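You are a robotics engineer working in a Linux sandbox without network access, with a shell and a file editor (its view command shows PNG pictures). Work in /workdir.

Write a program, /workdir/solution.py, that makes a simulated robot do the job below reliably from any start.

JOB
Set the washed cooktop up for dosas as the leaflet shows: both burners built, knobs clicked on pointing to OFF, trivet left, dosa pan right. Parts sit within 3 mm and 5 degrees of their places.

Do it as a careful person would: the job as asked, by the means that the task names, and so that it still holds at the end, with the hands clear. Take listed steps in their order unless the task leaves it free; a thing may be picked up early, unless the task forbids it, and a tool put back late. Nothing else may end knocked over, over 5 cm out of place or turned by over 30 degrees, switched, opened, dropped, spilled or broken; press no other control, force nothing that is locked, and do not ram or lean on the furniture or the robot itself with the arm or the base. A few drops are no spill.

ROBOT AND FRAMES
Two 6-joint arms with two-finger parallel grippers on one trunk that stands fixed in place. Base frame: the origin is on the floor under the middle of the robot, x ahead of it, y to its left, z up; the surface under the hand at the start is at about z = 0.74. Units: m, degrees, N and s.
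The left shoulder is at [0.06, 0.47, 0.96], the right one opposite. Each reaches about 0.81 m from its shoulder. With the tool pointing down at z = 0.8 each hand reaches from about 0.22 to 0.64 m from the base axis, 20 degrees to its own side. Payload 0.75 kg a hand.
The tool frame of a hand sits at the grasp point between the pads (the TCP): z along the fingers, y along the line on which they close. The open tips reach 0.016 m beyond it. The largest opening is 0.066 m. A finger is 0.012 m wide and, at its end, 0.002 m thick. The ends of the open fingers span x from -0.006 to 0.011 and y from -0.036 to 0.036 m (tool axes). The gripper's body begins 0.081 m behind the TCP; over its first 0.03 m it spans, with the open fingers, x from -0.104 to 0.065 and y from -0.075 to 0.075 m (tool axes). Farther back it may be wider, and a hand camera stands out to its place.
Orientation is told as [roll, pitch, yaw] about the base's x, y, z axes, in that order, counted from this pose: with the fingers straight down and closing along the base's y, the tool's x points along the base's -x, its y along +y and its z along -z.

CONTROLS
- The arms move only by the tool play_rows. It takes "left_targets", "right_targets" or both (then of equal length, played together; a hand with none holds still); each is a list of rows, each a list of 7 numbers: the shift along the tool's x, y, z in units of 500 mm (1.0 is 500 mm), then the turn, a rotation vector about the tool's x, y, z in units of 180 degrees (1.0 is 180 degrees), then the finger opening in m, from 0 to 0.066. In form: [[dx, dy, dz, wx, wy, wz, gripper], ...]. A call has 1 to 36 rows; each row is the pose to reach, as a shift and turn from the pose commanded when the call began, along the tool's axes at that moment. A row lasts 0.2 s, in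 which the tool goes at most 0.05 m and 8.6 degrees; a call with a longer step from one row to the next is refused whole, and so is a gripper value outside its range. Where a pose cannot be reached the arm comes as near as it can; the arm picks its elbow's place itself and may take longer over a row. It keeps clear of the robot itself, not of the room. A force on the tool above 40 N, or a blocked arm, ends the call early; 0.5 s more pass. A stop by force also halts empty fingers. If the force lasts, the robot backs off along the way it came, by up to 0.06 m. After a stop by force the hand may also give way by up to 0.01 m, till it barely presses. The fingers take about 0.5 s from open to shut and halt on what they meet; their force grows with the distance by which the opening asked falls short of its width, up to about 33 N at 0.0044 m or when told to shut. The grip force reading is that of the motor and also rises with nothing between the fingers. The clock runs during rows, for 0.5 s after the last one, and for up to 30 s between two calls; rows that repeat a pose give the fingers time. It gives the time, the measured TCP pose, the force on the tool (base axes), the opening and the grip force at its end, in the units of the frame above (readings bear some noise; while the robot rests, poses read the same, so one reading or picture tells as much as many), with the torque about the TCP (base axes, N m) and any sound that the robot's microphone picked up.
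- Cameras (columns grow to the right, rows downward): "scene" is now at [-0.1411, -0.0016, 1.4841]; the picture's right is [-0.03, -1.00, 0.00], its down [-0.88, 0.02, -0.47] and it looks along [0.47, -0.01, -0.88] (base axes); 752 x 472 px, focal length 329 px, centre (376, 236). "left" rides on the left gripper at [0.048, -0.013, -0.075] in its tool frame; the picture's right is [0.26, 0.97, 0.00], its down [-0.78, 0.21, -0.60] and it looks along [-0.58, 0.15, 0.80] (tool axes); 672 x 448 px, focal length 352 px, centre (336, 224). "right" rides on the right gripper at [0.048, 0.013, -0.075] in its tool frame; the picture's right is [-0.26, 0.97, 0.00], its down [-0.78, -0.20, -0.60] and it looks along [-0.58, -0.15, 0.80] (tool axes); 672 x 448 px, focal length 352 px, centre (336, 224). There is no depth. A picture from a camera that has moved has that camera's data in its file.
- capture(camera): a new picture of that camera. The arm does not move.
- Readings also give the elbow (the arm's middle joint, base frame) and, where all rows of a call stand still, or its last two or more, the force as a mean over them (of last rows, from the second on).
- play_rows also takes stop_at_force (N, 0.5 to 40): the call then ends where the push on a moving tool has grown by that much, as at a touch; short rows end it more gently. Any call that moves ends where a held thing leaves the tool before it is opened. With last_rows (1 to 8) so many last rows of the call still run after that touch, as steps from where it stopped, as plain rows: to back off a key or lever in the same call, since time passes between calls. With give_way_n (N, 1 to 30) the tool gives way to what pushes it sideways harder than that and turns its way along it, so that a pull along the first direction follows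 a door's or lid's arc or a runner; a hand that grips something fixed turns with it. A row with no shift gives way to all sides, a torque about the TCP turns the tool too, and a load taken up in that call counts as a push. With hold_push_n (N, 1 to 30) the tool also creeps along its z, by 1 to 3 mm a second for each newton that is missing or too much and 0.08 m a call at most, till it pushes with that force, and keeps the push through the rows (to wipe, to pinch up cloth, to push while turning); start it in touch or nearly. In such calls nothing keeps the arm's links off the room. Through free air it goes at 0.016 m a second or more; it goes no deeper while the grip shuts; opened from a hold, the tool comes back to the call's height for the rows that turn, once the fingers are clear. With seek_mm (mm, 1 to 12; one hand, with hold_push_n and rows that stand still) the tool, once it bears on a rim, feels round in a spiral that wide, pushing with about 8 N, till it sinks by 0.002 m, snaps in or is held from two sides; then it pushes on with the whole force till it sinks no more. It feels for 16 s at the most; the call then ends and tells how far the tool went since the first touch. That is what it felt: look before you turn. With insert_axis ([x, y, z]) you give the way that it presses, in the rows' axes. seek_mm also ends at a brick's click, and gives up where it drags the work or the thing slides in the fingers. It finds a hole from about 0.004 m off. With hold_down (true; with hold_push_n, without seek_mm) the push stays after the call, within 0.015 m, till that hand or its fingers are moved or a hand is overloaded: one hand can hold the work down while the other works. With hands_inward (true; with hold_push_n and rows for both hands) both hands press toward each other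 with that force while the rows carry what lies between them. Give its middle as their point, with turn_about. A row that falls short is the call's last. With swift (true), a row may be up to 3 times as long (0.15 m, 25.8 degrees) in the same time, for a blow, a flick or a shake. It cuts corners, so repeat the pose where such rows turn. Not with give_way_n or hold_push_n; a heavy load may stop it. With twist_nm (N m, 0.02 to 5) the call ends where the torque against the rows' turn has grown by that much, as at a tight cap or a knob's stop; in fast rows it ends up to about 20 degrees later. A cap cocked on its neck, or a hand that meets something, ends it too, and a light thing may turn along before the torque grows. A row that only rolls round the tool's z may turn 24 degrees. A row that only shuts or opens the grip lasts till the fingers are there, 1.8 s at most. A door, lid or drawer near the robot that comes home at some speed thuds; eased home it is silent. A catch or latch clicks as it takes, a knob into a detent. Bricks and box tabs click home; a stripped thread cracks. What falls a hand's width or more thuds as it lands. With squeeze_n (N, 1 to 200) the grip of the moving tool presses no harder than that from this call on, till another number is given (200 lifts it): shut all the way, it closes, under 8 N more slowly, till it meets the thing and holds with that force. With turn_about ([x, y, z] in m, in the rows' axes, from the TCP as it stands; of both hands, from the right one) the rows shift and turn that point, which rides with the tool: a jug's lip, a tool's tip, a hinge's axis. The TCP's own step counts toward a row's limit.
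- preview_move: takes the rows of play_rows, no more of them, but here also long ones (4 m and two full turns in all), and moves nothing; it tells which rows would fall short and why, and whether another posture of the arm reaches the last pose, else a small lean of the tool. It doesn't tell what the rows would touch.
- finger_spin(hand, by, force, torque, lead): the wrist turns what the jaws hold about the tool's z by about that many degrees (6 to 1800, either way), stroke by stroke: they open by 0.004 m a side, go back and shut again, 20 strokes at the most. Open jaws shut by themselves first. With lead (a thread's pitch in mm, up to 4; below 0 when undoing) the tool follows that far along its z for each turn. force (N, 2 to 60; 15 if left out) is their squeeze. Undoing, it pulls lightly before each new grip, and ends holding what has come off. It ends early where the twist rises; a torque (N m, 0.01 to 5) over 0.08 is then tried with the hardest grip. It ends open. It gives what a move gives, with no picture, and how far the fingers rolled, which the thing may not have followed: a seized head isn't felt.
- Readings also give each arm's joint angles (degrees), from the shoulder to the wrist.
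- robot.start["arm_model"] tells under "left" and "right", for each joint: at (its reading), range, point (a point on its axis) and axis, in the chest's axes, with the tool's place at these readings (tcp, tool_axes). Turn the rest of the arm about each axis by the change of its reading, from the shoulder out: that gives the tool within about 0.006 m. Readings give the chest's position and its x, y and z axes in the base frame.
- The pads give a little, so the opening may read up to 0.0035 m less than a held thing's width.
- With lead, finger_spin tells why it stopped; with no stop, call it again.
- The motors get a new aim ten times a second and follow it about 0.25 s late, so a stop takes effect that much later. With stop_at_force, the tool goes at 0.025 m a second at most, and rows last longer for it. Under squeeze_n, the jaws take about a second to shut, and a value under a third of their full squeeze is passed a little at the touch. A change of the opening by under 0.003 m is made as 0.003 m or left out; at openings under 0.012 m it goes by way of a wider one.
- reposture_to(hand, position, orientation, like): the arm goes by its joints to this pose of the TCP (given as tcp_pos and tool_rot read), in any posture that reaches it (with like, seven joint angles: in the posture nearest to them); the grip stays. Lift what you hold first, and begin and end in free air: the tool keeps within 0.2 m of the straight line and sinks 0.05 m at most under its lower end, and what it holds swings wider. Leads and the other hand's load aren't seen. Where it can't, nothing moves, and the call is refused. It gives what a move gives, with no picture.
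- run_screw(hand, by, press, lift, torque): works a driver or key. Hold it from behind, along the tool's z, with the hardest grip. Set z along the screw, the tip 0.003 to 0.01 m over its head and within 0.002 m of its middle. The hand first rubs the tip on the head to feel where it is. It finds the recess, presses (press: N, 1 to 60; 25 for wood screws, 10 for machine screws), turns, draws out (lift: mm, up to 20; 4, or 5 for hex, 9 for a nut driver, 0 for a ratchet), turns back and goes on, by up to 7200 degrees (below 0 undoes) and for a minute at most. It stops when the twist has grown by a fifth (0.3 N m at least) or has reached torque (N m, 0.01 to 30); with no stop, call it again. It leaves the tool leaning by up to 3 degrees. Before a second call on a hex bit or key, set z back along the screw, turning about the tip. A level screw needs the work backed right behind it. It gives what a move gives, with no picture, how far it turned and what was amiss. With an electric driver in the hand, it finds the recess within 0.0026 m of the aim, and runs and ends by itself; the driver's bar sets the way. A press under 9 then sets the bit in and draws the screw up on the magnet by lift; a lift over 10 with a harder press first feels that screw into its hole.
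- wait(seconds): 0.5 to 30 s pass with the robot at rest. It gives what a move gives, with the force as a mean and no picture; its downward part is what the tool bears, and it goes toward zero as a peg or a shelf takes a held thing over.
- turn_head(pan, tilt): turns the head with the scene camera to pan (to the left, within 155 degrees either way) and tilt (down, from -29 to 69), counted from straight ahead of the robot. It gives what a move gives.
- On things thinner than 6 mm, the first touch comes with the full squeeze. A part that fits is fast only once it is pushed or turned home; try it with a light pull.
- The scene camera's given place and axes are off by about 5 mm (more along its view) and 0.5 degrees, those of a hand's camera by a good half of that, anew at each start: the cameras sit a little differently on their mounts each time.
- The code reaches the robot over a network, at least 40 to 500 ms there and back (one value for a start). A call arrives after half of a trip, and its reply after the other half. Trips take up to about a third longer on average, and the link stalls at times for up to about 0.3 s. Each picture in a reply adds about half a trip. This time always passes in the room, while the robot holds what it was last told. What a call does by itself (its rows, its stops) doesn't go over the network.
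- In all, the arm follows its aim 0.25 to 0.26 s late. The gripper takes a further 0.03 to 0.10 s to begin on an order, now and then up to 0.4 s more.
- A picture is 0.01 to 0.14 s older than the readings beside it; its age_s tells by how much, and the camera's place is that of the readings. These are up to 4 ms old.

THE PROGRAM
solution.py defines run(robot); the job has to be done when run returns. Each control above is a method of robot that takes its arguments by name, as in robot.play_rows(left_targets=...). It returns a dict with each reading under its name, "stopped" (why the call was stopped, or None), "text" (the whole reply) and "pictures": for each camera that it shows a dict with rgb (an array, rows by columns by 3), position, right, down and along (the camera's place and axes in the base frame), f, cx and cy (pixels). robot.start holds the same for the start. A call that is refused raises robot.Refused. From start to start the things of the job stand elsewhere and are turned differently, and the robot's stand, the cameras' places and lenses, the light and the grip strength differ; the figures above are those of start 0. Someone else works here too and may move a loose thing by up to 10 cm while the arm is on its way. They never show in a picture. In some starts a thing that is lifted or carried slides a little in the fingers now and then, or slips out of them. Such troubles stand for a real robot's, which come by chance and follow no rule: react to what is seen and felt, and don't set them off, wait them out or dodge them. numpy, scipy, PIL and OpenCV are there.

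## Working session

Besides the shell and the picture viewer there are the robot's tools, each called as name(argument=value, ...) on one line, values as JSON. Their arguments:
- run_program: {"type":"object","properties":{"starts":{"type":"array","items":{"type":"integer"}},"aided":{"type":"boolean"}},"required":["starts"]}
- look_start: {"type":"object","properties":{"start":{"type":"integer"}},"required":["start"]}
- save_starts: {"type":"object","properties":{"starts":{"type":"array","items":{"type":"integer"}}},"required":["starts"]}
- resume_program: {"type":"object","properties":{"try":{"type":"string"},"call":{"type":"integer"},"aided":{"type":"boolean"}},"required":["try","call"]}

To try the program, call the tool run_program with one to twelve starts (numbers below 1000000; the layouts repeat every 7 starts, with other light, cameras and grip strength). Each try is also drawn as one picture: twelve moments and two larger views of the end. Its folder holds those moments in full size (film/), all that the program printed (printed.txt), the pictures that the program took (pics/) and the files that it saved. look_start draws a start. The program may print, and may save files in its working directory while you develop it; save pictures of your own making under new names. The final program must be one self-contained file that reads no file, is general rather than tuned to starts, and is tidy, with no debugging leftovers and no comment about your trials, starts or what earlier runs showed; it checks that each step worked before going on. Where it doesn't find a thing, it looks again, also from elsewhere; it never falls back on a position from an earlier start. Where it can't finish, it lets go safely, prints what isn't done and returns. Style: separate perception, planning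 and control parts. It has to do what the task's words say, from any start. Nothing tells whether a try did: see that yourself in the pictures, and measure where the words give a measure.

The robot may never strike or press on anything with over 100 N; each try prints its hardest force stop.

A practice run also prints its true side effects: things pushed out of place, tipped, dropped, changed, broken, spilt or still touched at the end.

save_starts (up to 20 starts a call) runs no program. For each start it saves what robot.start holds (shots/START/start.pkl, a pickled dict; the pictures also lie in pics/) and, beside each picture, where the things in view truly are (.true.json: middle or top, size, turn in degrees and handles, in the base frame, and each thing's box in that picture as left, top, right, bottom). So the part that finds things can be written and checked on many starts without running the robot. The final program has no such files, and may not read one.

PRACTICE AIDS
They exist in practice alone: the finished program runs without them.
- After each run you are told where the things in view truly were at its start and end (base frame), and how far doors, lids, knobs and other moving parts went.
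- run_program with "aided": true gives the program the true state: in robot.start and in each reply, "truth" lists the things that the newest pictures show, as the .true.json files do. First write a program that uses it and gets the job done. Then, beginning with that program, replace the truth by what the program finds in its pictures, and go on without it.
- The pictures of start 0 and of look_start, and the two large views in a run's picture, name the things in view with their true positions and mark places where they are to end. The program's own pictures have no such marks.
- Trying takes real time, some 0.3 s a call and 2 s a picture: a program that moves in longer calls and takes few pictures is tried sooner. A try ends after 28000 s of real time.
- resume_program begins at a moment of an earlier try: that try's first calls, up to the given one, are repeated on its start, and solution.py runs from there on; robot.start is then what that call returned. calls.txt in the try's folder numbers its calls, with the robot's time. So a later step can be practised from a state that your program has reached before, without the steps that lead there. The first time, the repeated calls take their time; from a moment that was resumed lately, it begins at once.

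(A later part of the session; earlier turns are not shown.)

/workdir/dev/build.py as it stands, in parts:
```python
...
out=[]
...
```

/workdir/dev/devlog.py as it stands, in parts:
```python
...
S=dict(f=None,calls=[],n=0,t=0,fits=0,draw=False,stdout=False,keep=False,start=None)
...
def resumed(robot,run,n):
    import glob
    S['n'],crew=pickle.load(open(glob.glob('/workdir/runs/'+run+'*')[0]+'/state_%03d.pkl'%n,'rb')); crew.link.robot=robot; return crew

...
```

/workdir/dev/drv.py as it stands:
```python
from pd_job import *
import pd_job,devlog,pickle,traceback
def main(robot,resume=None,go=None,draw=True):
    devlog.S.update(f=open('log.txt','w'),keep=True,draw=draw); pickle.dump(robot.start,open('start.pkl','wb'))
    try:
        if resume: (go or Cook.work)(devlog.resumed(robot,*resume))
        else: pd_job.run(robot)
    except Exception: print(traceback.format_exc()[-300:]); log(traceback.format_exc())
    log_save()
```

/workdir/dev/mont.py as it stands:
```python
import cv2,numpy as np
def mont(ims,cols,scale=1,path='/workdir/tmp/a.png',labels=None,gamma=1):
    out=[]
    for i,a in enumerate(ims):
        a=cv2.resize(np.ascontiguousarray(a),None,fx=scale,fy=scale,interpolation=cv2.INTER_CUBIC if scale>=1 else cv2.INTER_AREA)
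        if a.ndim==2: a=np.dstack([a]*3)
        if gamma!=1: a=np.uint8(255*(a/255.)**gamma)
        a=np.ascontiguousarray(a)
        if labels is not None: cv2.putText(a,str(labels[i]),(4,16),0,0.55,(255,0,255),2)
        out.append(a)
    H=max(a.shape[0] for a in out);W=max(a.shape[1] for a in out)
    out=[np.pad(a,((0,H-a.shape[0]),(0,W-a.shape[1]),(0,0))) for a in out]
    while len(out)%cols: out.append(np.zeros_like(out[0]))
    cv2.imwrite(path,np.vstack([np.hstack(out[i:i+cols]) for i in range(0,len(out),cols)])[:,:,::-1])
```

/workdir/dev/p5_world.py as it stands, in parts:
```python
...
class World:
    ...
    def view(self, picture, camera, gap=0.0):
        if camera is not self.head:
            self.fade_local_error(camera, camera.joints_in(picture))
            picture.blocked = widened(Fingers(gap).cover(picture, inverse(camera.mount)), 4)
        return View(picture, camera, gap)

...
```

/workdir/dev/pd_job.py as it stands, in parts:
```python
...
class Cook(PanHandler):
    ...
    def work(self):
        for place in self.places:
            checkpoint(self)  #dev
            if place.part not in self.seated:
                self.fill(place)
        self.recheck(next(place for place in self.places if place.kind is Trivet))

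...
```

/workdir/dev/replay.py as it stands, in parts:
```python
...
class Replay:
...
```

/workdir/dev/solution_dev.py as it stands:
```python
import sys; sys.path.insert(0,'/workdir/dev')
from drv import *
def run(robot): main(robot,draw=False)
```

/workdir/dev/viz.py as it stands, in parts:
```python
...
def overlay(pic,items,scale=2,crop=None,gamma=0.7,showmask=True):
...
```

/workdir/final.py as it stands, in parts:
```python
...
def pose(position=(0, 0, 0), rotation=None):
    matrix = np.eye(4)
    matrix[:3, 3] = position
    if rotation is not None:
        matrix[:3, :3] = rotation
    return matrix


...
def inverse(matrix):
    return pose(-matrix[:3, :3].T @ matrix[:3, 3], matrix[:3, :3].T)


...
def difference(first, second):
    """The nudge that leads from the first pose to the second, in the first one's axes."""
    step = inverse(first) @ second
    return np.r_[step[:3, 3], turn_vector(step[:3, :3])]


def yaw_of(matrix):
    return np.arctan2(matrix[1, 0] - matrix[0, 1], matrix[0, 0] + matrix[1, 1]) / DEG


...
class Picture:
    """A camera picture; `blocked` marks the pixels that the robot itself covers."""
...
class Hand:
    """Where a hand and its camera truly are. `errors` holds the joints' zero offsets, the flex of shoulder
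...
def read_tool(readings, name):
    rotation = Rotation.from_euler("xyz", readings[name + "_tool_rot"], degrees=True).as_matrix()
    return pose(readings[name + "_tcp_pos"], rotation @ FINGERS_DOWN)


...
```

View /workdir/runs/065_start28/film.png

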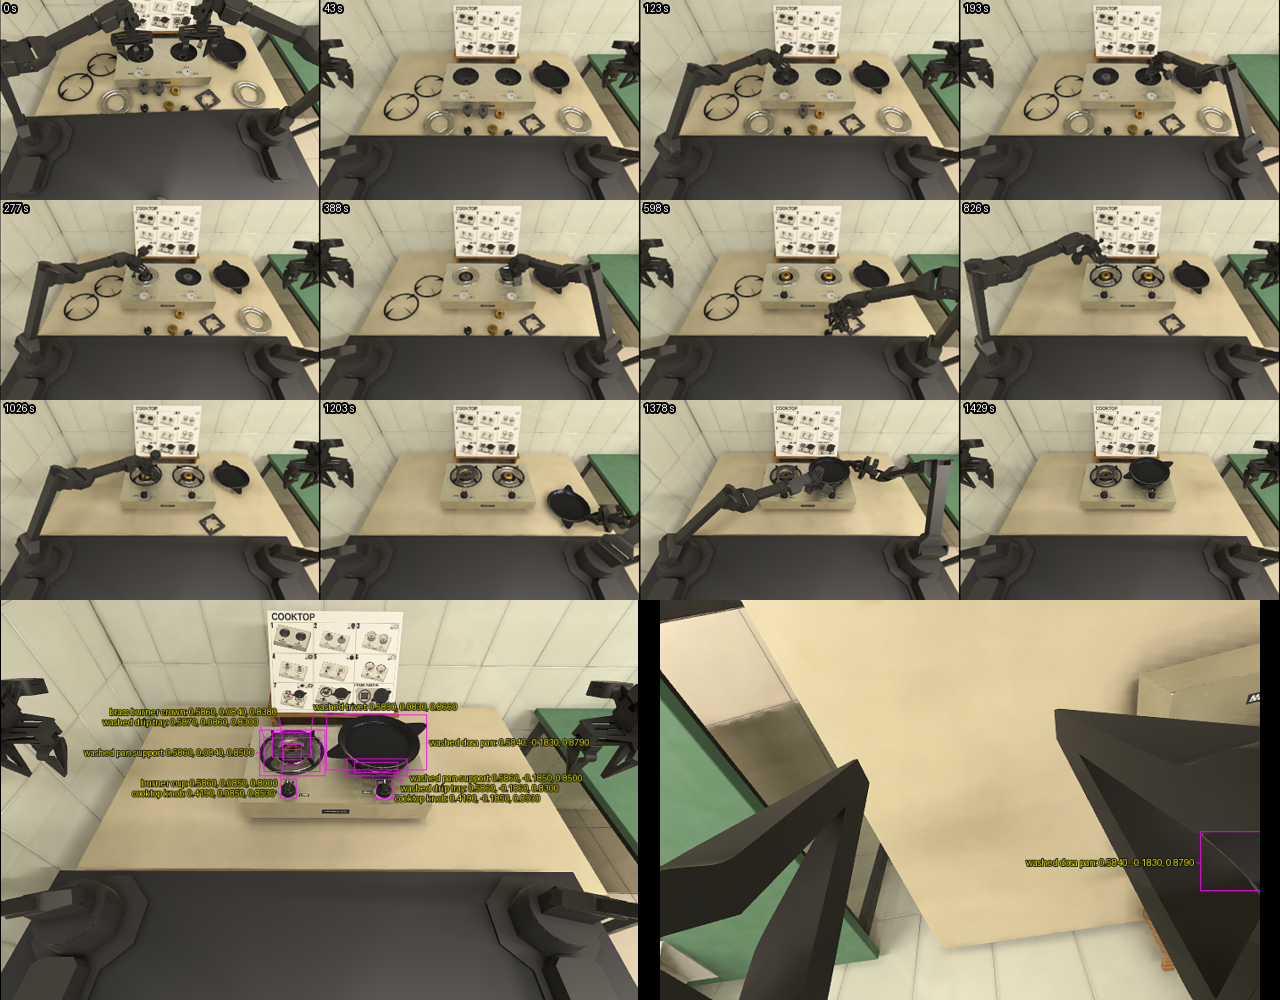

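```bash
cd /workdir; cp dev/solution_dev.py solution.py; grep -n "" runs/064_start21/log.txt | awk -F'[][ ]' '$2>=264 && $2<=304' | grep -v "short" | cut -d: -f2- | cut -c1-200 | head -90
```

```text
[264 675s]   fit right cooktop  OK sup 0.645 len 17 sur 1.39 [-0.5   0.02 -0.26  0.04  0.14 -0.07] sd [0.49 0.35 0.58 0.12 0.12 0.14]
[264 675s]   fit right burner crown  OK sup 0.557 len 456 sur 0.775 [ 1.17 -0.23  0.03 -0.12 -0.39 -0.  ] sd [0.07 0.07 0.25 0.42 0.45 0.15]
[264 675s] MISFIT right burner crown [ 1.19 -0.01  0.04] lean 0.39 yaw 0
[264 675s] TRUTH left Crown [ 585. -186.  838.] z [830. 846.] yaw -109 tilt 0 | est-true [ 9.77 -0.74  1.58] dyaw 0 lean 0.42
[264 675s] CHECKPOINT 264
[264 675s] ===== left knob left  tilt 0 0 w 12 cost 0.653 goal [-165.7  135.     4. ] 0
[267 686s]   fit left knob  OK sup 0.801 len 123 sur 1.94 [ 1.24 -0.63  0.9   0.17 -0.25  0.  ] sd [0.17 0.1  0.57 0.24 0.29 0.43]
[269 689s]   fit left knob  OK sup 0.795 len 140 sur 1.01 [ 0.35 -0.15 -0.39  0.05 -0.09  0.03] sd [0.12 0.06 0.26 0.14 0.2  0.22]
[269 689s]   settle [ 0.42 -1.14  0.73 -0.28 -0.16 -0.15]
[269 689s] TRUTH before Knob [249.  61. 756.] z [740. 772.] yaw 60 tilt 0 | est-true [ 9.38 -1.45  2.22] dyaw 0.571 lean 0.318
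[270 692s] at grip [ 1.3  -1.73  2.59  0.11  0.26 -0.12] dz -2.58
[271 694s] gap 12.3 32.9
[271 694s] aside [ 0.  0. 12.]
[273 697s]   fit left knob held OK sup 0.706 len 117 sur 2.15 [ 1.37  1.85 -0.82 -0.05  0.34 -0.32] sd [0.12 0.08 0.28 0.17 0.26 0.18]
[273 697s] gap 12.3 in hand [-0.11  0.    1.76 -0.16  0.6  -0.44] [-0.6, 1.0, -1.3]
[273 697s] INHAND lifted true [ 2.64  1.69 17.55] est [ 4.26 -0.05 18.6 ]
[273 697s] TRUTH lifted Knob [249.  61. 795.] z [779. 811.] yaw 60 tilt 0 | est-true [8.66 0.83 1.2 ] dyaw 0.211 lean 0.269
[275 702s]   fit left cooktop  OK sup 0.854 len 171 sur 1.81 [-0.71 -0.65 -0.32 -0.14 -0.01 -0.1 ] sd [0.14 0.18 0.59 0.12 0.15 0.06]
[275 702s]   fit left knob held OK sup 0.699 len 118 sur 0.674 [ 0.05  0.1  -0.31  0.25 -0.3   0.16] sd [0.13 0.08 0.19 0.17 0.28 0.19]
[275 702s] gap 12.3 in hand [-0.06  0.1   1.45  0.09  0.3  -0.28] [4.2, -4.5, 0.0]
[277 705s]   fit left cooktop  OK sup 0.821 len 177 sur 1.87 [-0.33  0.18 -0.24 -0.01 -0.08  0.01] sd [0.13 0.17 0.55 0.1  0.14 0.05]
[277 705s]   fit left knob held OK sup 0.667 len 118 sur 0.513 [ 0.04  0.08 -0.02  0.16 -0.08  0.06] sd [0.17 0.08 0.19 0.17 0.26 0.17]
[277 705s] INHAND hover true [ 2.14  2.56 18.49] est [ 4.24 -0.11 18.91]
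[277 705s] TRUTH hover Knob [417.  81. 871.] z [854. 887.] yaw 0 tilt 1 | est-true [11.47  1.23  1.8 ] dyaw 0.0698 lean 0.22
[277 705s]   settle [ 0.02 -1.23  0.91 -0.07 -0.18  0.19]
[278 707s]   settle [-0.08  0.94  0.14  0.43 -0.19  0.08]
[279 709s]   settle [-0.09  0.84  0.24  0.42 -0.19  0.08]
[280 710s]   settle [-0.19  0.38  0.45  0.33 -0.19  0.08]
[282 716s] thread [ 0.47 -1.39 12.23] 0.213 [-2.1, 1.6, 11.4]
[284 733s] thread [ 9.17 -2.15 11.22] -0.0803 [6.8, -7.4, -0.3]
[284 733s] SETBACK in put the knob doesn't go onto its spindle 12.3
[288 739s]   fit left cooktop  OK sup 0.836 len 172 sur 0.722 [-0.18 -0.06 -0.03 -0.02 -0.02 -0.02] sd [0.12 0.17 0.53 0.1  0.14 0.05]
[288 739s]   fit left knob held OK sup 0.768 len 112 sur 2.36 [-1.09  0.63  2.2   0.79  6.24 -0.61] sd [0.1  0.05 0.24 0.13 0.58 0.19]
[288 739s] gap 12.3 in hand [-1.11  0.8   3.63  1.04  6.45 -0.82] [0.3, -0.6, -3.2]
[290 742s]   fit left cooktop  OK sup 0.829 len 154 sur 0.977 [-0.43 -0.19 -0.06 -0.02 -0.   -0.04] sd [0.12 0.15 0.55 0.1  0.15 0.05]
[290 742s]   fit left knob held OK sup 0.68 len 111 sur 0.6 [-0.03 -0.02 -0.07 -0.05  0.32 -0.05] sd [0.11 0.07 0.23 0.15 0.53 0.17]
[290 742s] INHAND hover true [ 3.13  2.64 18.16] est [ 4.95 -0.48 16.88]
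[290 742s] TRUTH hover Knob [419.  79. 872.] z [854. 891.] yaw 1 tilt 5 | est-true [11.    1.74  3.61] dyaw -1.12 lean 0.637
[290 742s]   settle [ 1.58 -2.89  3.7  -0.61 -0.16 -0.  ]
[291 744s]   settle [-0.28  1.64  0.31  0.29  0.11 -0.12]
[292 746s]   settle [-0.13  0.49  0.57 -0.01  0.02 -0.04]
[294 751s] thread [ 1.62 -1.69 13.8 ] 0.103 [-2.3, 2.8, 9.2]
[296 769s] thread [ 8.63 -1.36 12.84] -0.851 [-0.7, 1.0, -3.5]
[296 769s] SETBACK in put the knob doesn't go onto its spindle 12.3
[300 774s]   fit left cooktop  OK sup 0.894 len 169 sur 1.1 [ 0.12  0.38  0.03  0.03 -0.02  0.02] sd [0.11 0.14 0.53 0.1  0.14 0.04]
[300 774s]   fit left knob held OK sup 0.81 len 103 sur 1.23 [-1.85  0.01  0.94 -0.04  3.93  0.42] sd [0.1  0.06 0.28 0.14 0.61 0.19]
[300 774s] gap 12.3 in hand [-2.87  0.79  4.73  1.01 10.69 -0.41] [1.0, -3.4, -0.3]
[302 777s]   fit left cooktop  OK sup 0.808 len 167 sur 1.94 [-0.61  0.23 -0.31  0.02  0.01 -0.03] sd [0.11 0.13 0.53 0.11 0.15 0.04]
[302 777s]   fit left knob held OK sup 0.686 len 103 sur 0.158 [-0.    0.01  0.05 -0.02  0.06  0.01] sd [0.15 0.08 0.25 0.15 0.6  0.17]
[302 777s] INHAND hover true [ 1.94  1.24 16.89] est [ 4.35 -0.51 15.86]
[302 777s] TRUTH hover Knob [417.  84. 871.] z [853. 888.] yaw 1 tilt 3 | est-true [11.54  0.36  3.64] dyaw -0.808 lean 0.204
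[302 777s]   settle [ 0.04  0.87  2.72 -0.2   0.1   0.32]
[303 778s]   settle [ 0.59 -0.38  2.88 -0.5   0.01  0.27]
[304 780s]   settle [-0.5  -0.39  2.75 -0.49  0.2   0.17]
```

```bash
cd /workdir; for d in runs/06[0-4]*; do grep -h "TRUTH hover Knob\|thread" $d/log.txt | cut -c1-170 | sed "s/^/$(basename $d | cut -c5-) /" ; done | grep -v start21 | awk '{ if ($0 ~ /hover/) {h=$0; n=0} else { n++; if (n==1) {print h; print "      ", $0} } }' | sed 's/TRUTH hover Knob//' | head -100
```

```text
start14 [206 564s]  [418.  82. 869.] z [851. 887.] yaw 0 tilt 4 | est-true [12.04  0.97  1.88] dyaw -0.21 lean 0.683
       start14 [210 574s] thread [2.21 1.15 1.64] 0.212 [3.6, -3.7, 5.7]
start14 [235 630s]  [ 420. -185.  869.] z [853. 885.] yaw 0 tilt 0 | est-true [ 8.03 -0.78  0.71] dyaw -0.0672 lean 0.178
       start14 [237 636s] thread [-0.48  0.05  0.61] 0.255 [-2.4, -1.2, 1.0]
start15 [219 580s]  [420.  85. 869.] z [852. 886.] yaw 1 tilt 2 | est-true [-2.87 -3.05  3.18] dyaw -1.46 lean 0.0735
       start15 [222 587s] thread [-0.44 -0.67  3.16] 0.0179 [-1.6, 0.8, 5.4]
start15 [246 636s]  [ 421. -185.  871.] z [854. 887.] yaw 1 tilt 0 | est-true [-3.89 -2.3   0.49] dyaw -1.17 lean 0.279
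       start15 [251 647s] thread [-1.45 -0.68  0.07] -0.124 [2.1, 2.4, -0.1]
start16 [229 647s]  [468. 133. 870.] z [854. 886.] yaw -1 tilt 0 | est-true [ 0.73 -2.46  1.82] dyaw 0.341 lean 0.269
       start16 [232 655s] thread [0.12 1.13 0.28] 0.0535 [2.7, -2.6, 1.6]
start16 [258 718s]  [ 470. -135.  870.] z [853. 888.] yaw -1 tilt 3 | est-true [-4.09 -3.45  2.55] dyaw 1.03 lean 0.0216
       start16 [260 723s] thread [-0.83  0.15  1.6 ] 0.0449 [-6.3, -6.0, -1.8]
start17 [218 590s]  [419.  85. 870.] z [854. 886.] yaw 0 tilt 1 | est-true [-2.7  -0.03  0.04] dyaw -0.0399 lean 0.0873
       start17 [220 596s] thread [-0.55 -0.37 -0.01] 0.117 [8.7, -8.7, 4.5]
start17 [247 663s]  [ 417. -185.  873.] z [856. 890.] yaw 3 tilt 2 | est-true [-1.79 -1.05 -1.42] dyaw -1.94 lean 0.342
       start17 [254 679s] thread [ 0.85  0.17 -0.44] 0.0618 [0.5, -2.1, -1.3]
start18 [222 612s]  [471. 136. 871.] z [855. 887.] yaw 1 tilt 1 | est-true [-2.57  2.52  2.52] dyaw -0.746 lean 0.355
       start18 [225 620s] thread [-0.22 -0.05  0.58] 0.144 [-2.6, 1.9, 2.1]
start18 [249 673s]  [ 469. -132.  870.] z [853. 887.] yaw 0 tilt 2 | est-true [-1.5  -0.54  1.45] dyaw 0.338 lean 0.445
       start18 [251 678s] thread [ 0.19  1.05 10.79] 0.0424 [1.7, 2.6, 11.4]
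start19 [244 625s]  [419.  85. 869.] z [853. 886.] yaw 0 tilt 1 | est-true [ 1.63 -0.41  1.74] dyaw -0.34 lean 0.283
       start19 [250 638s] thread [-0.89 -0.51  0.06] 0.0342 [3.4, -5.5, 4.5]
start19 [274 686s]  [ 420. -186.  870.] z [854. 887.] yaw -1 tilt 1 | est-true [0.91 0.21 2.13] dyaw 0.713 lean 0.0338
       start19 [276 692s] thread [-1.11  0.21  0.81] -0.0749 [1.4, 1.5, 1.9]
start20 [183 553s]  [418.  84. 869.] z [852. 885.] yaw 0 tilt 1 | est-true [ 0.43 -0.07  0.96] dyaw 0.0335 lean 0.383
       start20 [187 565s] thread [ 2.11  0.31 -0.14] -0.0505 [7.3, -5.5, 3.2]
start20 [213 632s]  [ 421. -185.  872.] z [856. 888.] yaw -1 tilt 1 | est-true [-3.37  0.87  1.1 ] dyaw 1.04 lean 0.162
       start20 [218 645s] thread [-1.33  0.23  0.58] 0.0454 [0.8, 0.8, -0.3]
start22 [208 586s]  [420.  84. 870.] z [853. 886.] yaw 0 tilt 1 | est-true [-1.95 -3.22  2.71] dyaw -0.379 lean 0.231
       start22 [213 598s] thread [-0.79 -0.01  0.1 ] -0.191 [1.7, -1.8, 2.3]
start22 [237 651s]  [ 421. -184.  871.] z [855. 887.] yaw 1 tilt 1 | est-true [-3.95 -3.24  1.76] dyaw -1.42 lean 0.369
       start22 [243 665s] thread [-1.38 -0.77 -0.25] 0.147 [2.1, 2.2, -2.1]
start23 [229 586s]  [471. 134. 872.] z [856. 889.] yaw 0 tilt 1 | est-true [-0.5  -2.56  1.38] dyaw -0.286 lean 0.62
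       start23 [233 596s] thread [-0.11 -0.1  -0.19] -0.0228 [6.2, -5.1, 5.1]
start23 [259 652s]  [ 471. -135.  872.] z [856. 889.] yaw -1 tilt 1 | est-true [-4.15 -1.74  2.26] dyaw 0.404 lean 0.099
       start23 [266 667s] thread [-0.85  0.34  2.29] -0.0397 [-1.7, -0.7, 1.2]
start24 [263 740s]  [421.  84. 872.] z [856. 889.] yaw 0 tilt 1 | est-true [-3.76 -0.04  1.66] dyaw 0.0932 lean 0.254
       start24 [269 754s] thread [-1.24 -0.33 -0.31] 0.156 [1.9, -2.3, 2.3]
start24 [294 818s]  [ 420. -184.  871.] z [855. 887.] yaw 2 tilt 1 | est-true [-2.92 -0.25  0.89] dyaw -1.46 lean 0.238
       start24 [301 834s] thread [-0.94  0.16 -0.35] -0.176 [-0.1, 0.2, 2.4]
start25 [194 489s]  [471. 133. 871.] z [854. 887.] yaw 0 tilt 1 | est-true [-4.67  0.23  1.4 ] dyaw 0.0402 lean 0.241
       start25 [201 503s] thread [-1.24  0.01  0.18] -0.0144 [4.8, -3.2, 3.6]
start25 [225 553s]  [ 468. -135.  873.] z [856. 890.] yaw 0 tilt 2 | est-true [-0.78 -1.13  1.06] dyaw 0.208 lean 0.24
       start25 [229 562s] thread [ 1.26 -0.42 -0.96] 0.0864 [0.3, 0.3, -0.8]
start26 [325 848s]  [420.  84. 870.] z [852. 887.] yaw 1 tilt 4 | est-true [1.32 0.15 3.25] dyaw -1.42 lean 0.186
       start26 [327 854s] thread [0.7  0.38 1.87] 0.0678 [-8.4, 6.8, -0.5]
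start26 [350 903s]  [ 421. -185.  869.] z [851. 887.] yaw -1 tilt 5 | est-true [-0.22 -1.45  1.71] dyaw 1.05 lean 0.0492
       start26 [352 908s] thread [-0.47 -0.15  1.05] 0.106 [0.8, 1.4, 1.8]
start27 [215 564s]  [419.  87. 871.] z [855. 887.] yaw 0 tilt 0 | est-true [-0.92  0.1   2.08] dyaw -0.355 lean 1.4
       start27 [218 572s] thread [-0.36 -0.71  2.12] 0.0679 [3.6, -3.8, 1.8]
start27 [244 628s]  [ 421. -185.  868.] z [851. 884.] yaw -1 tilt 1 | est-true [-1.57  1.32  0.82] dyaw 0.82 lean 0.279
       start27 [251 643s] thread [-0.81  0.33  0.52] -0.0757 [1.3, 0.7, 0.9]
```

```bash
cd /workdir; cat dev/replay.py dev/viz.py; ls runs/064_start21; cat tmp/calls.py; sed -n 1,354p dev/p1_edges.py | sed -n 150,354p
```

```text
import pickle,glob,sys,numpy as np
class Done(Exception): pass
class Replay:
    "answers calls with the logged replies of a run"
    class Refused(Exception): pass
    def __init__(s,run):
        d=glob.glob('/workdir/runs/'+run+'*')[0]; s.L=pickle.load(open(d+'/log.pkl','rb')); s.i=0
        import os
        s.start=pickle.load(open(d+'/start.pkl','rb')) if os.path.exists(d+'/start.pkl') else pickle.load(open('/workdir/shots/%s/start.pkl'%d.split('start')[-1],'rb'))
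    def __getattr__(s,name):
        def f(**k):
            if s.i>=len(s.L) or s.L[s.i][0]!=name: raise Done((s.i,name))
            s.i+=1; return s.L[s.i-1][2]
        return f
from p1_edges import *
from mont import mont
def overlay(pic,items,scale=2,crop=None,gamma=0.7,showmask=True):
    "items: (shape,pose,mask)"
    a=np.uint8(255*(pic.rgb/255.)**gamma); a=cv2.resize(a,None,fx=scale,fy=scale,interpolation=cv2.INTER_CUBIC); allp=[]
    for shape,P,mask in items:
        m=pic.blocked if mask is None else mask
        if showmask:
            for c in cv2.findContours(m,cv2.RETR_LIST,cv2.CHAIN_APPROX_NONE)[0]: cv2.polylines(a,[np.int32((c+.5)*scale)],True,(0,120,255),1)
        t=Trace(pic,shape.outline(inverse(P)[:3,3]),P,mask)
        if len(t.pixels)==0: continue
        off,cl=nearest_edges(pic,t,1.5); allp.append(t.pixels)
        for p,o,c in zip(t.pixels,off,cl):
            q=(p+.5)*scale-.5; cv2.circle(a,(int(round(q[0]*8)),int(round(q[1]*8))),6,(0,255,0) if abs(o)<1 and c>.3 else (255,0,0),-1,shift=3)
    if crop and allp:
        p=np.vstack(allp); c=(p.min(0)+p.max(0))/2; x0=int(np.clip(c[0]-crop[0]/2,0,pic.width-crop[0])*scale); y0=int(np.clip(c[1]-crop[1]/2,0,pic.height-crop[1])*scale)
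        a=a[y0:y0+int(crop[1]*scale),x0:x0+int(crop[0]*scale)]
    return a
def bundle(obs,make,par,free,iters=6,reach=(4,3,2.5,2,1.5,1.5),verbose=True):
    "obs: dicts pic,pose,expected,cov,mask,(arg). make(par,obs)->shape with a point count independent of par. Refines par and poses."
    par=dict(par)
    for it,rc in enumerate(reach):
        Hs=np.eye(len(free))*1e4; gs=np.zeros(len(free)); sup=[]
        for o in obs:
            sh=make(par,o); f=refine(o['pic'],sh,o['pose'],o['expected'],o['cov'],o.get('mask'),[rc,rc]); o['pose']=f.pose; o['fit']=f; sup.append(f.support)
            eye=inverse(f.pose)[:3,3]; t=Trace(o['pic'],sh.outline(eye),f.pose,o.get('mask'))
            if len(t.pixels)<8: continue
            off,cl=nearest_edges(o['pic'],t,rc); w=t.weight*cl/(1+(off/(0.5*rc))**2)**2/0.75**2; J=[]
            from scipy.spatial import cKDTree
            for k in free:
                q=dict(par); q[k]+=1e-4; t2=make(q,o).outline(eye); d,i=cKDTree(t2.points).query(t.outline.points)
                p2=o['pic'].project(apply(f.pose,t2.points[i])); J.append(np.where(d<3e-3,((p2-t.pixels)*t.normal).sum(1)/1e-4,0))
            J=np.array(J).T; A=t.across; S=np.linalg.inv(o['cov']); Hp=(A.T*w)@A+S; B=(J.T*w)@A; gp=(A.T*w)@off-S@difference(o['expected'],f.pose)
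            Hs+=(J.T*w)@J-B@np.linalg.solve(Hp,B.T); gs+=(J.T*w)@off-B@np.linalg.solve(Hp,gp)
        d=np.linalg.solve(Hs,gs); sd=np.sqrt(np.diag(np.linalg.inv(Hs)))
        for k,x in zip(free,d): par[k]+=np.clip(x,-.002,.002)
        if verbose and it==len(reach)-1: print('sup %.2f'%np.mean(sup),' '.join(f'{k}={par[k]*1000:.2f}({s*1000:.2f})' for k,s in zip(free,sd)))
    return par
calls.txt
film
film.png
log.pkl
log.txt
pics
printed.txt
solution.py
start.pkl
state_031.pkl
state_057.pkl
state_080.pkl
state_173.pkl
state_220.pkl
state_242.pkl
state_264.pkl
import pickle,sys,glob,numpy as np
np.set_printoptions(suppress=True,linewidth=220,precision=1)
L=pickle.load(open(glob.glob('/workdir/runs/'+sys.argv[1]+'*')[0]+'/log.pkl','rb'))
base=int(sys.argv[4]) if len(sys.argv)>4 else 0
for n in range(int(sys.argv[2]),int(sys.argv[3])+1):
    name,k,r=L[n-1-base]
    if 'left_tcp_pos' not in r or name=='capture': continue
    print(n,name,len(k.get('left_targets',k.get('right_targets',[]))),*[f"{h[0].upper()} {np.array(r[h+'_tcp_pos'])*1000} F{r[h+'_contact_force']} q{np.delete(r[h+'_joint angles'],2)}" for h in ('left','right')],(r['stopped'] or '')[:20])
    offsets = np.arange(-np.ceil(reach) - 2, np.ceil(reach) + 2.1, 0.5)
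    along = trace.normal[:, ::-1] * [1, -1]
    pixels = (trace.pixels[:, None, None] + offsets[None, :, None, None] * trace.normal[:, None, None]
              + np.array([-1.2, 0, 1.2])[None, None, :, None] * along[:, None, None])
    slope = np.zeros((len(pixels), len(offsets) - 2))
    for channel in np.unique(trace.outline.channel):
        these = trace.outline.channel == channel
        profile = picture.sample(picture.channels[channel], pixels[these]).mean(2)
        scale = picture.sample(picture.scales[channel], trace.pixels[these][:, None])
        slope[these] = (profile[:, 2:] - profile[:, :-2]) / scale
    sign = trace.outline.sign[:, None]
    slope = np.where(sign == 0, np.abs(slope), np.maximum(slope * sign, 0))
    slope = cv2.GaussianBlur(slope, (5, 1), 0.9)
    before, middle, after = slope[:, :-2], slope[:, 1:-1], slope[:, 2:]
    place = offsets[2:-2] + 0.25 * (after - before) / np.maximum(2 * middle - before - after, 1e-6)
    clear = np.where((middle >= before) & (middle > after), middle ** 2 / (middle ** 2 + 1), 0)
    best = np.argmax(clear * middle ** 0.25 * np.exp(-(place / reach) ** 2), axis=1)
    rows = np.arange(len(best))
    return np.clip(place[rows, best], -2 * reach, 2 * reach), clear[rows, best]


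def refine(picture, shape, start, expected, covariance, mask=None, reaches=(6, 4, 3, 2, 1.5, 1.5)):
    """Pulls the shape's outline from `start` onto the picture's edges, held by what was expected."""
    placed, stiffness = start, np.linalg.inv(covariance)
    slack = max(1.2, shape.roughness * picture.focal / norm(start[:3, 3]))
    for reach in np.maximum(reaches, 1.25 * slack):
        trace = Trace(picture, shape.outline(inverse(placed)[:3, 3]), placed, mask)
        if len(trace.pixels) < 8:
            return Fit(expected, covariance)
        offset, clear = nearest_edges(picture, trace, reach)
        gone, step = difference(expected, placed), np.zeros(6)
        for _ in range(4):
            miss = offset - trace.across @ step
            weight = trace.weight * clear / (1 + (miss / (0.4 * reach)) ** 2) ** 2 / (0.5 * reach) ** 2
            information = (trace.across.T * weight) @ trace.across + stiffness
            step = np.linalg.solve(information, (trace.across.T * weight) @ offset - stiffness @ gone)
        placed = placed @ nudge(step)
    found = np.minimum(1.6 * clear, 1) * np.exp(-(miss / slack) ** 2)
    gone = difference(expected, placed)
    length = float(trace.weight.sum())
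    return Fit(placed, np.linalg.inv(information), float(found @ trace.weight) / (length + 5), length,
               float(np.sqrt(gone @ stiffness @ gone)))


def edge_strength(picture, trace, pixels, radius):
    """How well each of the trace's points lies on an edge, for each set of pixels in `pixels`."""
    sign = trace.outline.sign
    facing = trace.normal * np.where(sign < 0, -1, 1)[:, None]
    layer = np.rint(np.arctan2(facing[:, 1], facing[:, 0]) * DIRECTIONS / (2 * np.pi)).astype(int) % DIRECTIONS
    layer = np.where(sign == 0, DIRECTIONS + layer % (DIRECTIONS // 2), layer)
    column = np.clip(np.rint(pixels[..., 0]).astype(np.int32), 0, picture.width - 1)
    row = np.clip(np.rint(pixels[..., 1]).astype(np.int32), 0, picture.height - 1)
    strength = np.zeros(row.shape, np.float32)
    for channel in np.unique(trace.outline.channel):
        these = trace.outline.channel == channel
        strength[:, these] = picture.edge_maps(channel, radius)[layer[these], row[:, these], column[:, these]]
    return strength / 255


def guesses(picture, shape, expected, covariance, mask, count):
    """The poses within the expected spread at which the outline matches best, on a coarse grid."""
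    trace = Trace(picture, shape.outline(inverse(expected)[:3, 3]), expected, mask, most=160)
    if len(trace.pixels) < 8:
        return [], 0
    root = np.linalg.cholesky(covariance)
    share = np.sqrt(trace.weight / trace.weight.sum())[:, None]
    _, sizes, axes = np.linalg.svd(share * trace.across @ root, full_matrices=False)
    for radius in (2, 3, 4, 6, 8, 11):
        halves = np.floor(2.6 * sizes / radius + 0.4).astype(int)
        if np.prod(2.0 * halves + 1) < 16000:
            break
    grid = np.stack(np.meshgrid(*(np.arange(-h, h + 1) * radius / max(s, 1e-9) for h, s in zip(halves, sizes))), -1)
    grid = grid.reshape(-1, 6)
    grid = grid[np.linalg.norm(grid, axis=1) < 3.3]
    deltas = grid @ axes @ root.T
    pixels = np.float32(trace.pixels) + (np.float32(deltas) @ np.float32(trace.motion).reshape(-1, 6).T
                                         ).reshape(len(grid), -1, 2)
    score = edge_strength(picture, trace, pixels, radius) @ trace.weight / trace.weight.sum() - 0.006 * (grid ** 2).sum(1)
    best = []
    for _ in range(count if radius < 6 else 3 * count):
        index = np.argmax(score)
        if np.isfinite(score[index]):
            best.append(expected @ nudge(deltas[index]))
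        score[np.linalg.norm((grid - grid[index]) * sizes, axis=1) < 1.8 * radius] = -np.inf
    return best, radius


def locate(picture, shape, expected, covariance, mask=None, count=4):
    """Finds the shape near its expected pose (camera frame); `covariance` is in the shape's axes."""
    starts, radius = guesses(picture, shape, expected, covariance, mask, count)
    reaches = [r for r in (14, 10, 7, 5, 3.5) if r <= 1.8 * radius] + [2.5, 2, 1.5, 1.5]
    fits = [refine(picture, shape, start, expected, covariance, mask, reaches) for start in starts]
    return max(fits, key=lambda fit: fit.merit, default=Fit(expected, covariance))


def circle(radius, height, sign, channel=GREY, weight=1.0, step=1.2 * MM, centre=(0, 0), arc=(0, 360)):
    count = int(np.clip(radius * (arc[1] - arc[0]) * DEG / step, 12, 300))
    angle = (arc[0] + (np.arange(count) + 0.5) * (arc[1] - arc[0]) / count) * DEG
    out = np.c_[np.cos(angle), np.sin(angle), 0 * angle]
    tangent = np.cross(UP, out) * radius * (arc[1] - arc[0]) * DEG / count
    return Outline.of(out * radius + [*centre, height], tangent, out, sign, channel, weight)


def segment(first, last, out, sign, channel=GREY, weight=1.0, step=1.2 * MM, trim=0.6 * MM):
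    first, last = np.asarray(first, float), np.asarray(last, float)
    length, along = norm(last - first) - 2 * trim, unit(last - first)
    count = max(1, int(round(length / step)))
    points = first + (trim + (np.arange(count)[:, None] + 0.5) * length / count) * along
    return Outline.of(points, along * length / count, out, sign, channel, weight)


def chain(corners, sign, **options):
    """The sides between level corners that run counter-clockwise round a thing."""
    corners = np.asarray(corners, float)
    return Outline.join([segment(a, b, np.cross(b - a, UP), sign, **options) for a, b in zip(corners, corners[1:])])


def rectangle(x0, x1, y0, y1, height, sign, **options):
    return chain([(x, y, height) for x, y in ((x0, y0), (x1, y0), (x1, y1), (x0, y1), (x0, y0))], sign, **options)


def flanks(lower, upper, eye, sign, channel=GREY, weight=1.0, centre=(0, 0)):
    """The two silhouette lines of an upright cone between two (radius, height) pairs."""
    slope = (lower[0] - upper[0]) / (upper[1] - lower[1])
    towards = eye[:2] - centre
    cosine = (lower[0] + slope * (lower[1] - eye[2])) / max(norm(towards), 1e-6)
    lines = []
    for side in (-1, 1) if abs(cosine) < 0.98 else ():
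        angle = np.arctan2(towards[1], towards[0]) + side * np.arccos(cosine)
        out = np.array([np.cos(angle), np.sin(angle), 0])
        ends = [out * radius + [*centre, height] for radius, height in (lower, upper)]
        lines.append(segment(*ends, out + slope * UP, sign, channel, weight, step=MM))
    return lines


def prism(corners, low, high, eye, sign, **options):
    """The silhouette of a counter-clockwise polygon that is drawn out along z."""
    corners = np.asarray(corners, float)
    following = np.roll(corners, -1, 0)
    outs = unit(np.cross(np.c_[following - corners, np.zeros(len(corners))], UP))
    facing = ((eye[:2] - corners) * outs[:, :2]).sum(1) > 0
    lines = []
    for index, (first, last, out) in enumerate(zip(corners, following, outs)):
        for height, cap in ((low, -1), (high, 1)):
            if facing[index] != (cap * (eye[2] - height) > 0) and norm(last - first) > 1.5 * MM:
                lines.append(segment((*first, height), (*last, height), out + cap * UP, sign, **options))
        if facing[index] != facing[index - 1] and high - low > 4 * MM:
            lines.append(segment((*first, low), (*first, high), out + outs[index - 1], sign, **options))
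    return lines


def silhouette(core, half_width, half_height, eye, side):
    """The outer (side 1) or inner (side -1) silhouette of a level bar of oval section round a core line."""
    out = unit(core.out)
    normal = unit(np.cross(core.tangent, eye - core.points))
    normal *= side * np.where((normal * out).sum(1, keepdims=True) < 0, -1, 1)
    sideways, upward = half_width * (normal * out).sum(1, keepdims=True), half_height * normal[:, 2:]
    offset = (half_width * sideways * out + half_height * upward * UP) / np.hypot(sideways, upward)
    return replace(core, points=core.points + offset, out=normal)


def tinted(outline, sign, weight=1.0):
    """The same edges as they show in yellowness, which tells a grey thing from its shadow."""
    return Outline.of(outline.points, outline.tangent, outline.out, sign, YELLOW, weight)


class Lathe:
    """A body of revolution, from its counter-clockwise (radius, height) profile in mm."""
    CELL = 0.25

    def __init__(self, profile, rims, step=1.2 * MM):
        self.profile = np.array(profile, float) * MM
        self.rims, self.step = rims, step
        cells = np.int32(np.rint(np.array(profile) / self.CELL))
        inside = np.zeros(cells.max(0)[::-1] + 2, np.uint8)
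        cv2.fillPoly(inside, [cells], 1)
        self.inside = cv2.erode(inside, np.ones((3, 3), np.uint8))
        self.inside[0] = 0
        self.steps = np.geomspace(1.2 * MM, 2.2 * self.profile.max(), 26)

    def pierced(self, points, directions):
        samples = (points[:, None] + self.steps[:, None] * unit(directions)[:, None]) / (self.CELL * MM)
        row = np.clip(np.rint(samples[..., 2]), 0, self.inside.shape[0] - 1).astype(int)
        column = np.minimum(np.rint(np.hypot(samples[..., 0], samples[..., 1])), self.inside.shape[1] - 1).astype(int)
        return self.inside[row, column].any(1)

    def outline(self, eye, sign, channel=GREY, inner_weight=0.5):
        """Silhouettes take the given sign and channel; edges within the body may have either sign."""
        sides = np.roll(self.profile, -1, 0) - self.profile
        normals = unit(sides[:, ::-1] * [1, -1])
        lines = []
        for index in self.rims:
            rim = circle(*self.profile[index], sign, channel, step=self.step)
            radial, upward = normals[index] + normals[index - 1]
            rim.out = rim.out * radial + UP * upward
            lines.append(rim)
        for corner, side in zip(self.profile, sides):
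            if side[1] > 3 * MM:
                lines += flanks(corner, corner + side, eye, sign, channel)
        edges = Outline.join(lines)
        edges = edges[~self.pierced(edges.points, eye - edges.points)]
        inner = self.pierced(edges.points, edges.points - eye)
        edges.sign[inner], edges.channel[inner] = 0, GREY
        edges.weight[inner] *= inner_weight
        return edges
```

```bash
cd /workdir; cat > tmp/kn1.py <<'E'
import sys; sys.path.insert(0,'/workdir/dev')
from pd_job import *
import devlog,pickle,viz,cv2,pa_looks
from replay import *
run,n0,upto=sys.argv[1],int(sys.argv[2]),int(sys.argv[3])
R=Replay(run); R.i=n0
c=devlog.resumed(R,run,n0); c.link.readings=[l[2] for l in R.L[:n0] if 'left_tcp_pos' in l[2]][-1]
items=[]
import p5_world
def lf(world,view,thing,expected,fit,mask,good):
    if devlog.S['n']==upto: items.append((thing.shape,fit.pose,mask)); global pic; pic=view.picture; print(thing.shape.name,fit.support,fit.pose[:3,3]*1000)
p5_world.log_fit=lf
R.L=R.L[:upto]
try: c.work()
except Done: pass
print(c.world.cooktop.pose[:3,3]*1000,yaw_of(c.world.cooktop.pose))
for t in devlog.S['truth']: print(t)
a=viz.overlay(pic,items,2,showmask=False); cv2.imwrite('tmp/a.png',a[:,:,::-1])
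E
python3 tmp/kn1.py 064_start21 264 277
```

```text
cooktop 0.8213426041696779 [ 169.29 -143.77   57.94]
knob 0.6666164585116577 [ -1.   -28.83 115.05]
[593.92 -51.9  835.82] -0.12077242181321521
{'name': 'burner cup', 'centre': [0.585, 0.084, 0.8], 'size': [0.058, 0.058, 0.073], 'yaw': -129.0, 'tilt': 0, 'foot_top_z': [0.764, 0.837]}
{'name': 'washed drip tray', 'centre': [0.586, 0.084, 0.83], 'size': [0.179, 0.179, 0.014], 'yaw': 46.0, 'tilt': 0, 'foot_top_z': [0.823, 0.837]}
{'name': 'brass burner crown', 'centre': [0.585, -0.186, 0.838], 'size': [0.058, 0.058, 0.016], 'yaw': -109.0, 'tilt': 0, 'foot_top_z': [0.83, 0.846]}
{'name': 'washed pan support', 'centre': [0.586, 0.337, 0.755], 'size': [0.205, 0.205, 0.031], 'yaw': -59.0, 'tilt': 0, 'foot_top_z': [0.74, 0.771]}
{'name': 'burner cup', 'centre': [0.585, -0.185, 0.8], 'size': [0.058, 0.058, 0.073], 'yaw': -56.0, 'tilt': 0, 'foot_top_z': [0.764, 0.837]}
{'name': 'washed drip tray', 'centre': [0.587, -0.187, 0.83], 'size': [0.179, 0.179, 0.014], 'yaw': 107.0, 'tilt': 0, 'foot_top_z': [0.823, 0.837]}
{'name': 'brass burner crown', 'centre': [0.585, 0.085, 0.838], 'size': [0.058, 0.058, 0.016], 'yaw': -22.0, 'tilt': 0, 'foot_top_z': [0.83, 0.846]}
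{'name': 'washed pan support', 'centre': [0.412, 0.473, 0.755], 'size': [0.205, 0.205, 0.031], 'yaw': -39.0, 'tilt': 0, 'foot_top_z': [0.74, 0.771]}
{'name': 'washed trivet', 'centre': [0.291, -0.299, 0.745], 'size': [0.115, 0.104, 0.009], 'yaw': -61.0, 'tilt': 0, 'foot_top_z': [0.74, 0.749]}
{'name': 'washed dosa pan', 'centre': [0.672, -0.513, 0.753], 'size': [0.351, 0.251, 0.026], 'yaw': 2.0, 'tilt': 0, 'foot_top_z': [0.74, 0.766]}
{'name': 'cooktop knob', 'centre': [0.417, 0.081, 0.871], 'size': [0.045, 0.045, 0.032], 'yaw': -90.0, 'tilt': 1, 'foot_top_z': [0.854, 0.887]}
{'name': 'cooktop knob', 'centre': [0.232, -0.158, 0.756], 'size': [0.045, 0.045, 0.032], 'yaw': -165.0, 'tilt': 0, 'foot_top_z': [0.74, 0.772]}
{'name': 'leaflet', 'centre': [0.849, -0.05, 0.993], 'size': [0.42, 0.193, 0.265], 'yaw': -90.0, 'tilt': 0, 'foot_top_z': [0.86, 1.125]}
```

View /workdir/tmp/a.png

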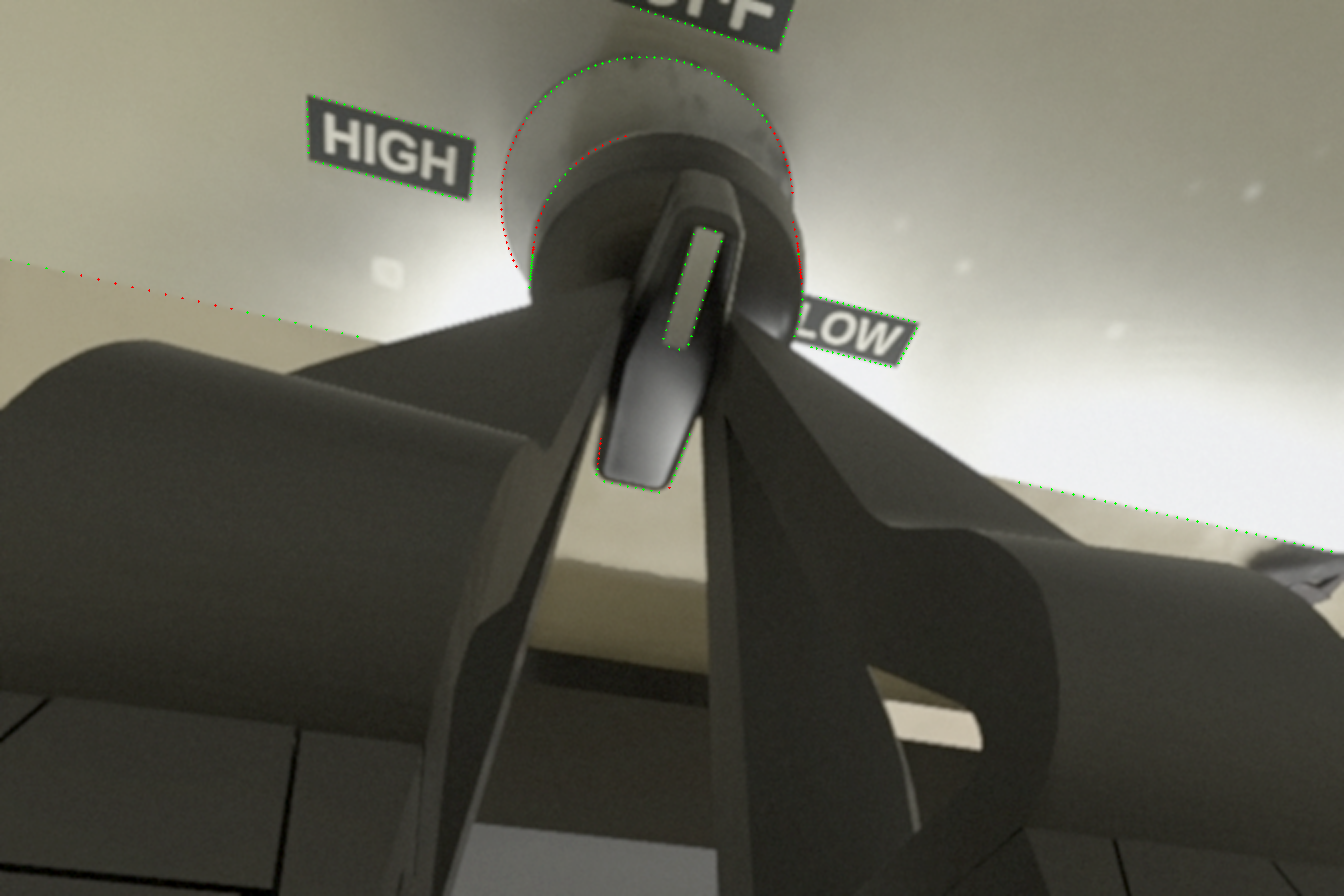

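```bash
cd /workdir; cat > tmp/kn2.py <<'E'
import sys; sys.path.insert(0,'/workdir/dev')
from pd_job import *
from replay import *
import glob
for d in sorted(glob.glob('/workdir/runs/06[34]_*')):
    run=d.split('/')[-1]; R=Replay(run); out=[]
    for name in ('left','right'):
        h=Hand(name,R.start); D=[]; rd=R.start
        for n,(nm,k,r) in enumerate(R.L):
            if 'left_tcp_pos' in r: rd=r
            if nm=='capture' and k['camera']==name:
                p=Picture(r['pictures'][name]); D.append(np.r_[difference(read_tool(rd,name),p.camera@inverse(h.told_mount))/U6])
        D=np.array(D); out.append(f"{name} {D.mean(0)} sd {D.std(0)[:3]}")
    print(run,*out, 'left_tcp_pos' in [l for l in R.L if l[0]=='capture'][0][2])
R=Replay('064_start21')
for n in range(269,285):
    nm,k,r=R.L[n-1]; print(n,nm,r.get('time_s'),r.get('left_tcp_pos'),[t['centre'] for t in r.get('truth',[]) if 'knob' in t['name'] and t['centre'][1]>0],list(r.get('pictures',{})))
E
python3 tmp/kn2.py
```

```text
063_start14 left [-1.01  0.58  0.35  0.    0.1   0.01] sd [0.53 0.61 0.27] right [-0.33  0.34 -0.03  0.04  0.09  0.01] sd [0.5  0.51 0.31] False
063_start15 left [ 0.56  0.57  0.24 -0.    0.08 -0.01] sd [0.6  0.5  0.31] right [0.61 0.21 0.07 0.03 0.07 0.05] sd [0.58 0.49 0.21] False
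063_start16 left [-0.19  0.68  0.25  0.1  -0.02  0.05] sd [0.4  0.48 0.28] right [ 0.29  0.03 -0.03  0.07 -0.04 -0.02] sd [0.41 0.4  0.23] False
063_start17 left [ 0.19 -0.75  0.05  0.04 -0.08  0.02] sd [0.46 0.52 0.27] right [ 0.   -0.84  0.14  0.04 -0.01 -0.06] sd [0.4  0.49 0.17] False
063_start18 left [ 0.24 -1.21 -0.15  0.06 -0.   -0.01] sd [0.67 0.81 0.37] right [ 0.17 -0.7   0.27  0.03 -0.07  0.07] sd [0.55 0.65 0.28] False
063_start19 left [ 0.08 -0.42  0.   -0.04  0.02 -0.01] sd [0.49 0.55 0.23] right [-0.29 -0.91  0.24 -0.05  0.04 -0.04] sd [0.41 0.48 0.22] False
064_start20 left [-0.71 -0.01 -0.44 -0.   -0.01  0.02] sd [0.6  0.52 0.55] right [-0.79 -0.27 -0.28  0.03  0.05  0.  ] sd [0.45 0.39 0.23] False
064_start21 left [-0.47  1.36  0.2  -0.13  0.04 -0.06] sd [0.69 0.79 0.23] right [ 0.12  0.82 -0.1  -0.08  0.01 -0.01] sd [0.5  0.82 0.22] False
064_start22 left [-0.04  0.62 -0.04  0.01  0.02 -0.03] sd [0.57 0.67 0.29] right [ 0.06  0.44 -0.21  0.09 -0.06  0.02] sd [0.49 0.63 0.22] False
064_start23 left [ 0.36 -0.41  0.02 -0.06 -0.   -0.02] sd [0.52 0.53 0.3 ] right [-0.07 -0.53  0.33 -0.03  0.01  0.03] sd [0.38 0.4  0.22] False
064_start24 left [ 0.22  0.94  0.06  0.04  0.07 -0.01] sd [0.57 0.48 0.36] right [ 0.81  0.33  0.01 -0.    0.04 -0.03] sd [0.55 0.54 0.21] False
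064_start25 left [-0.71 -0.25 -0.32 -0.09 -0.06 -0.06] sd [0.82 0.65 0.37] right [-0.5  -0.13 -0.47 -0.05 -0.1   0.01] sd [0.82 0.64 0.32] False
064_start26 left [-0.07  1.02  0.05 -0.09 -0.04  0.01] sd [0.69 0.76 0.4 ] right [ 0.49  0.95 -0.02 -0.03  0.03  0.02] sd [0.55 0.71 0.27] False
064_start27 left [ 0.46 -0.95 -0.02  0.03 -0.02 -0.01] sd [0.48 0.66 0.21] right [ 0.21 -0.71  0.09 -0.03 -0.06  0.03] sd [0.46 0.49 0.2 ] False
269 capture None None [[0.249, 0.061, 0.756]] ['left']
270 play_rows 692.2 [0.2518, 0.0683, 0.7745] [[0.249, 0.061, 0.756]] []
271 play_rows 693.9 [0.2517, 0.0679, 0.7749] [[0.248, 0.061, 0.757]] []
272 play_rows 696.7 [0.2521, 0.0681, 0.8133] [[0.249, 0.061, 0.795]] []
273 capture None None [[0.249, 0.061, 0.795]] ['left']
274 play_rows 702.3 [0.4177, 0.0883, 0.9082] [[0.418, 0.081, 0.89]] []
275 capture None None [[0.419, 0.081, 0.89]] ['left']
276 play_rows 704.9 [0.4168, 0.0888, 0.8891] [[0.417, 0.081, 0.871]] []
277 capture None None [[0.417, 0.081, 0.871]] ['left']
278 play_rows 706.8 [0.4167, 0.0907, 0.8884] [[0.417, 0.083, 0.87]] []
279 play_rows 708.6 [0.4167, 0.0906, 0.8885] [[0.417, 0.083, 0.87]] []
280 play_rows 710.4 [0.4166, 0.0902, 0.8887] [[0.417, 0.083, 0.87]] []
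281 play_rows 712.9 [0.4166, 0.0894, 0.8844] [[0.417, 0.082, 0.866]] []
282 play_rows 715.5 [0.417, 0.0889, 0.8843] [[0.418, 0.081, 0.866]] []
283 play_rows 732.2 [0.4251, 0.0891, 0.8834] [[0.426, 0.081, 0.866]] []
284 reposture_to 733.1 [0.4255, 0.0884, 0.8832] [[0.427, 0.081, 0.866]] []
```

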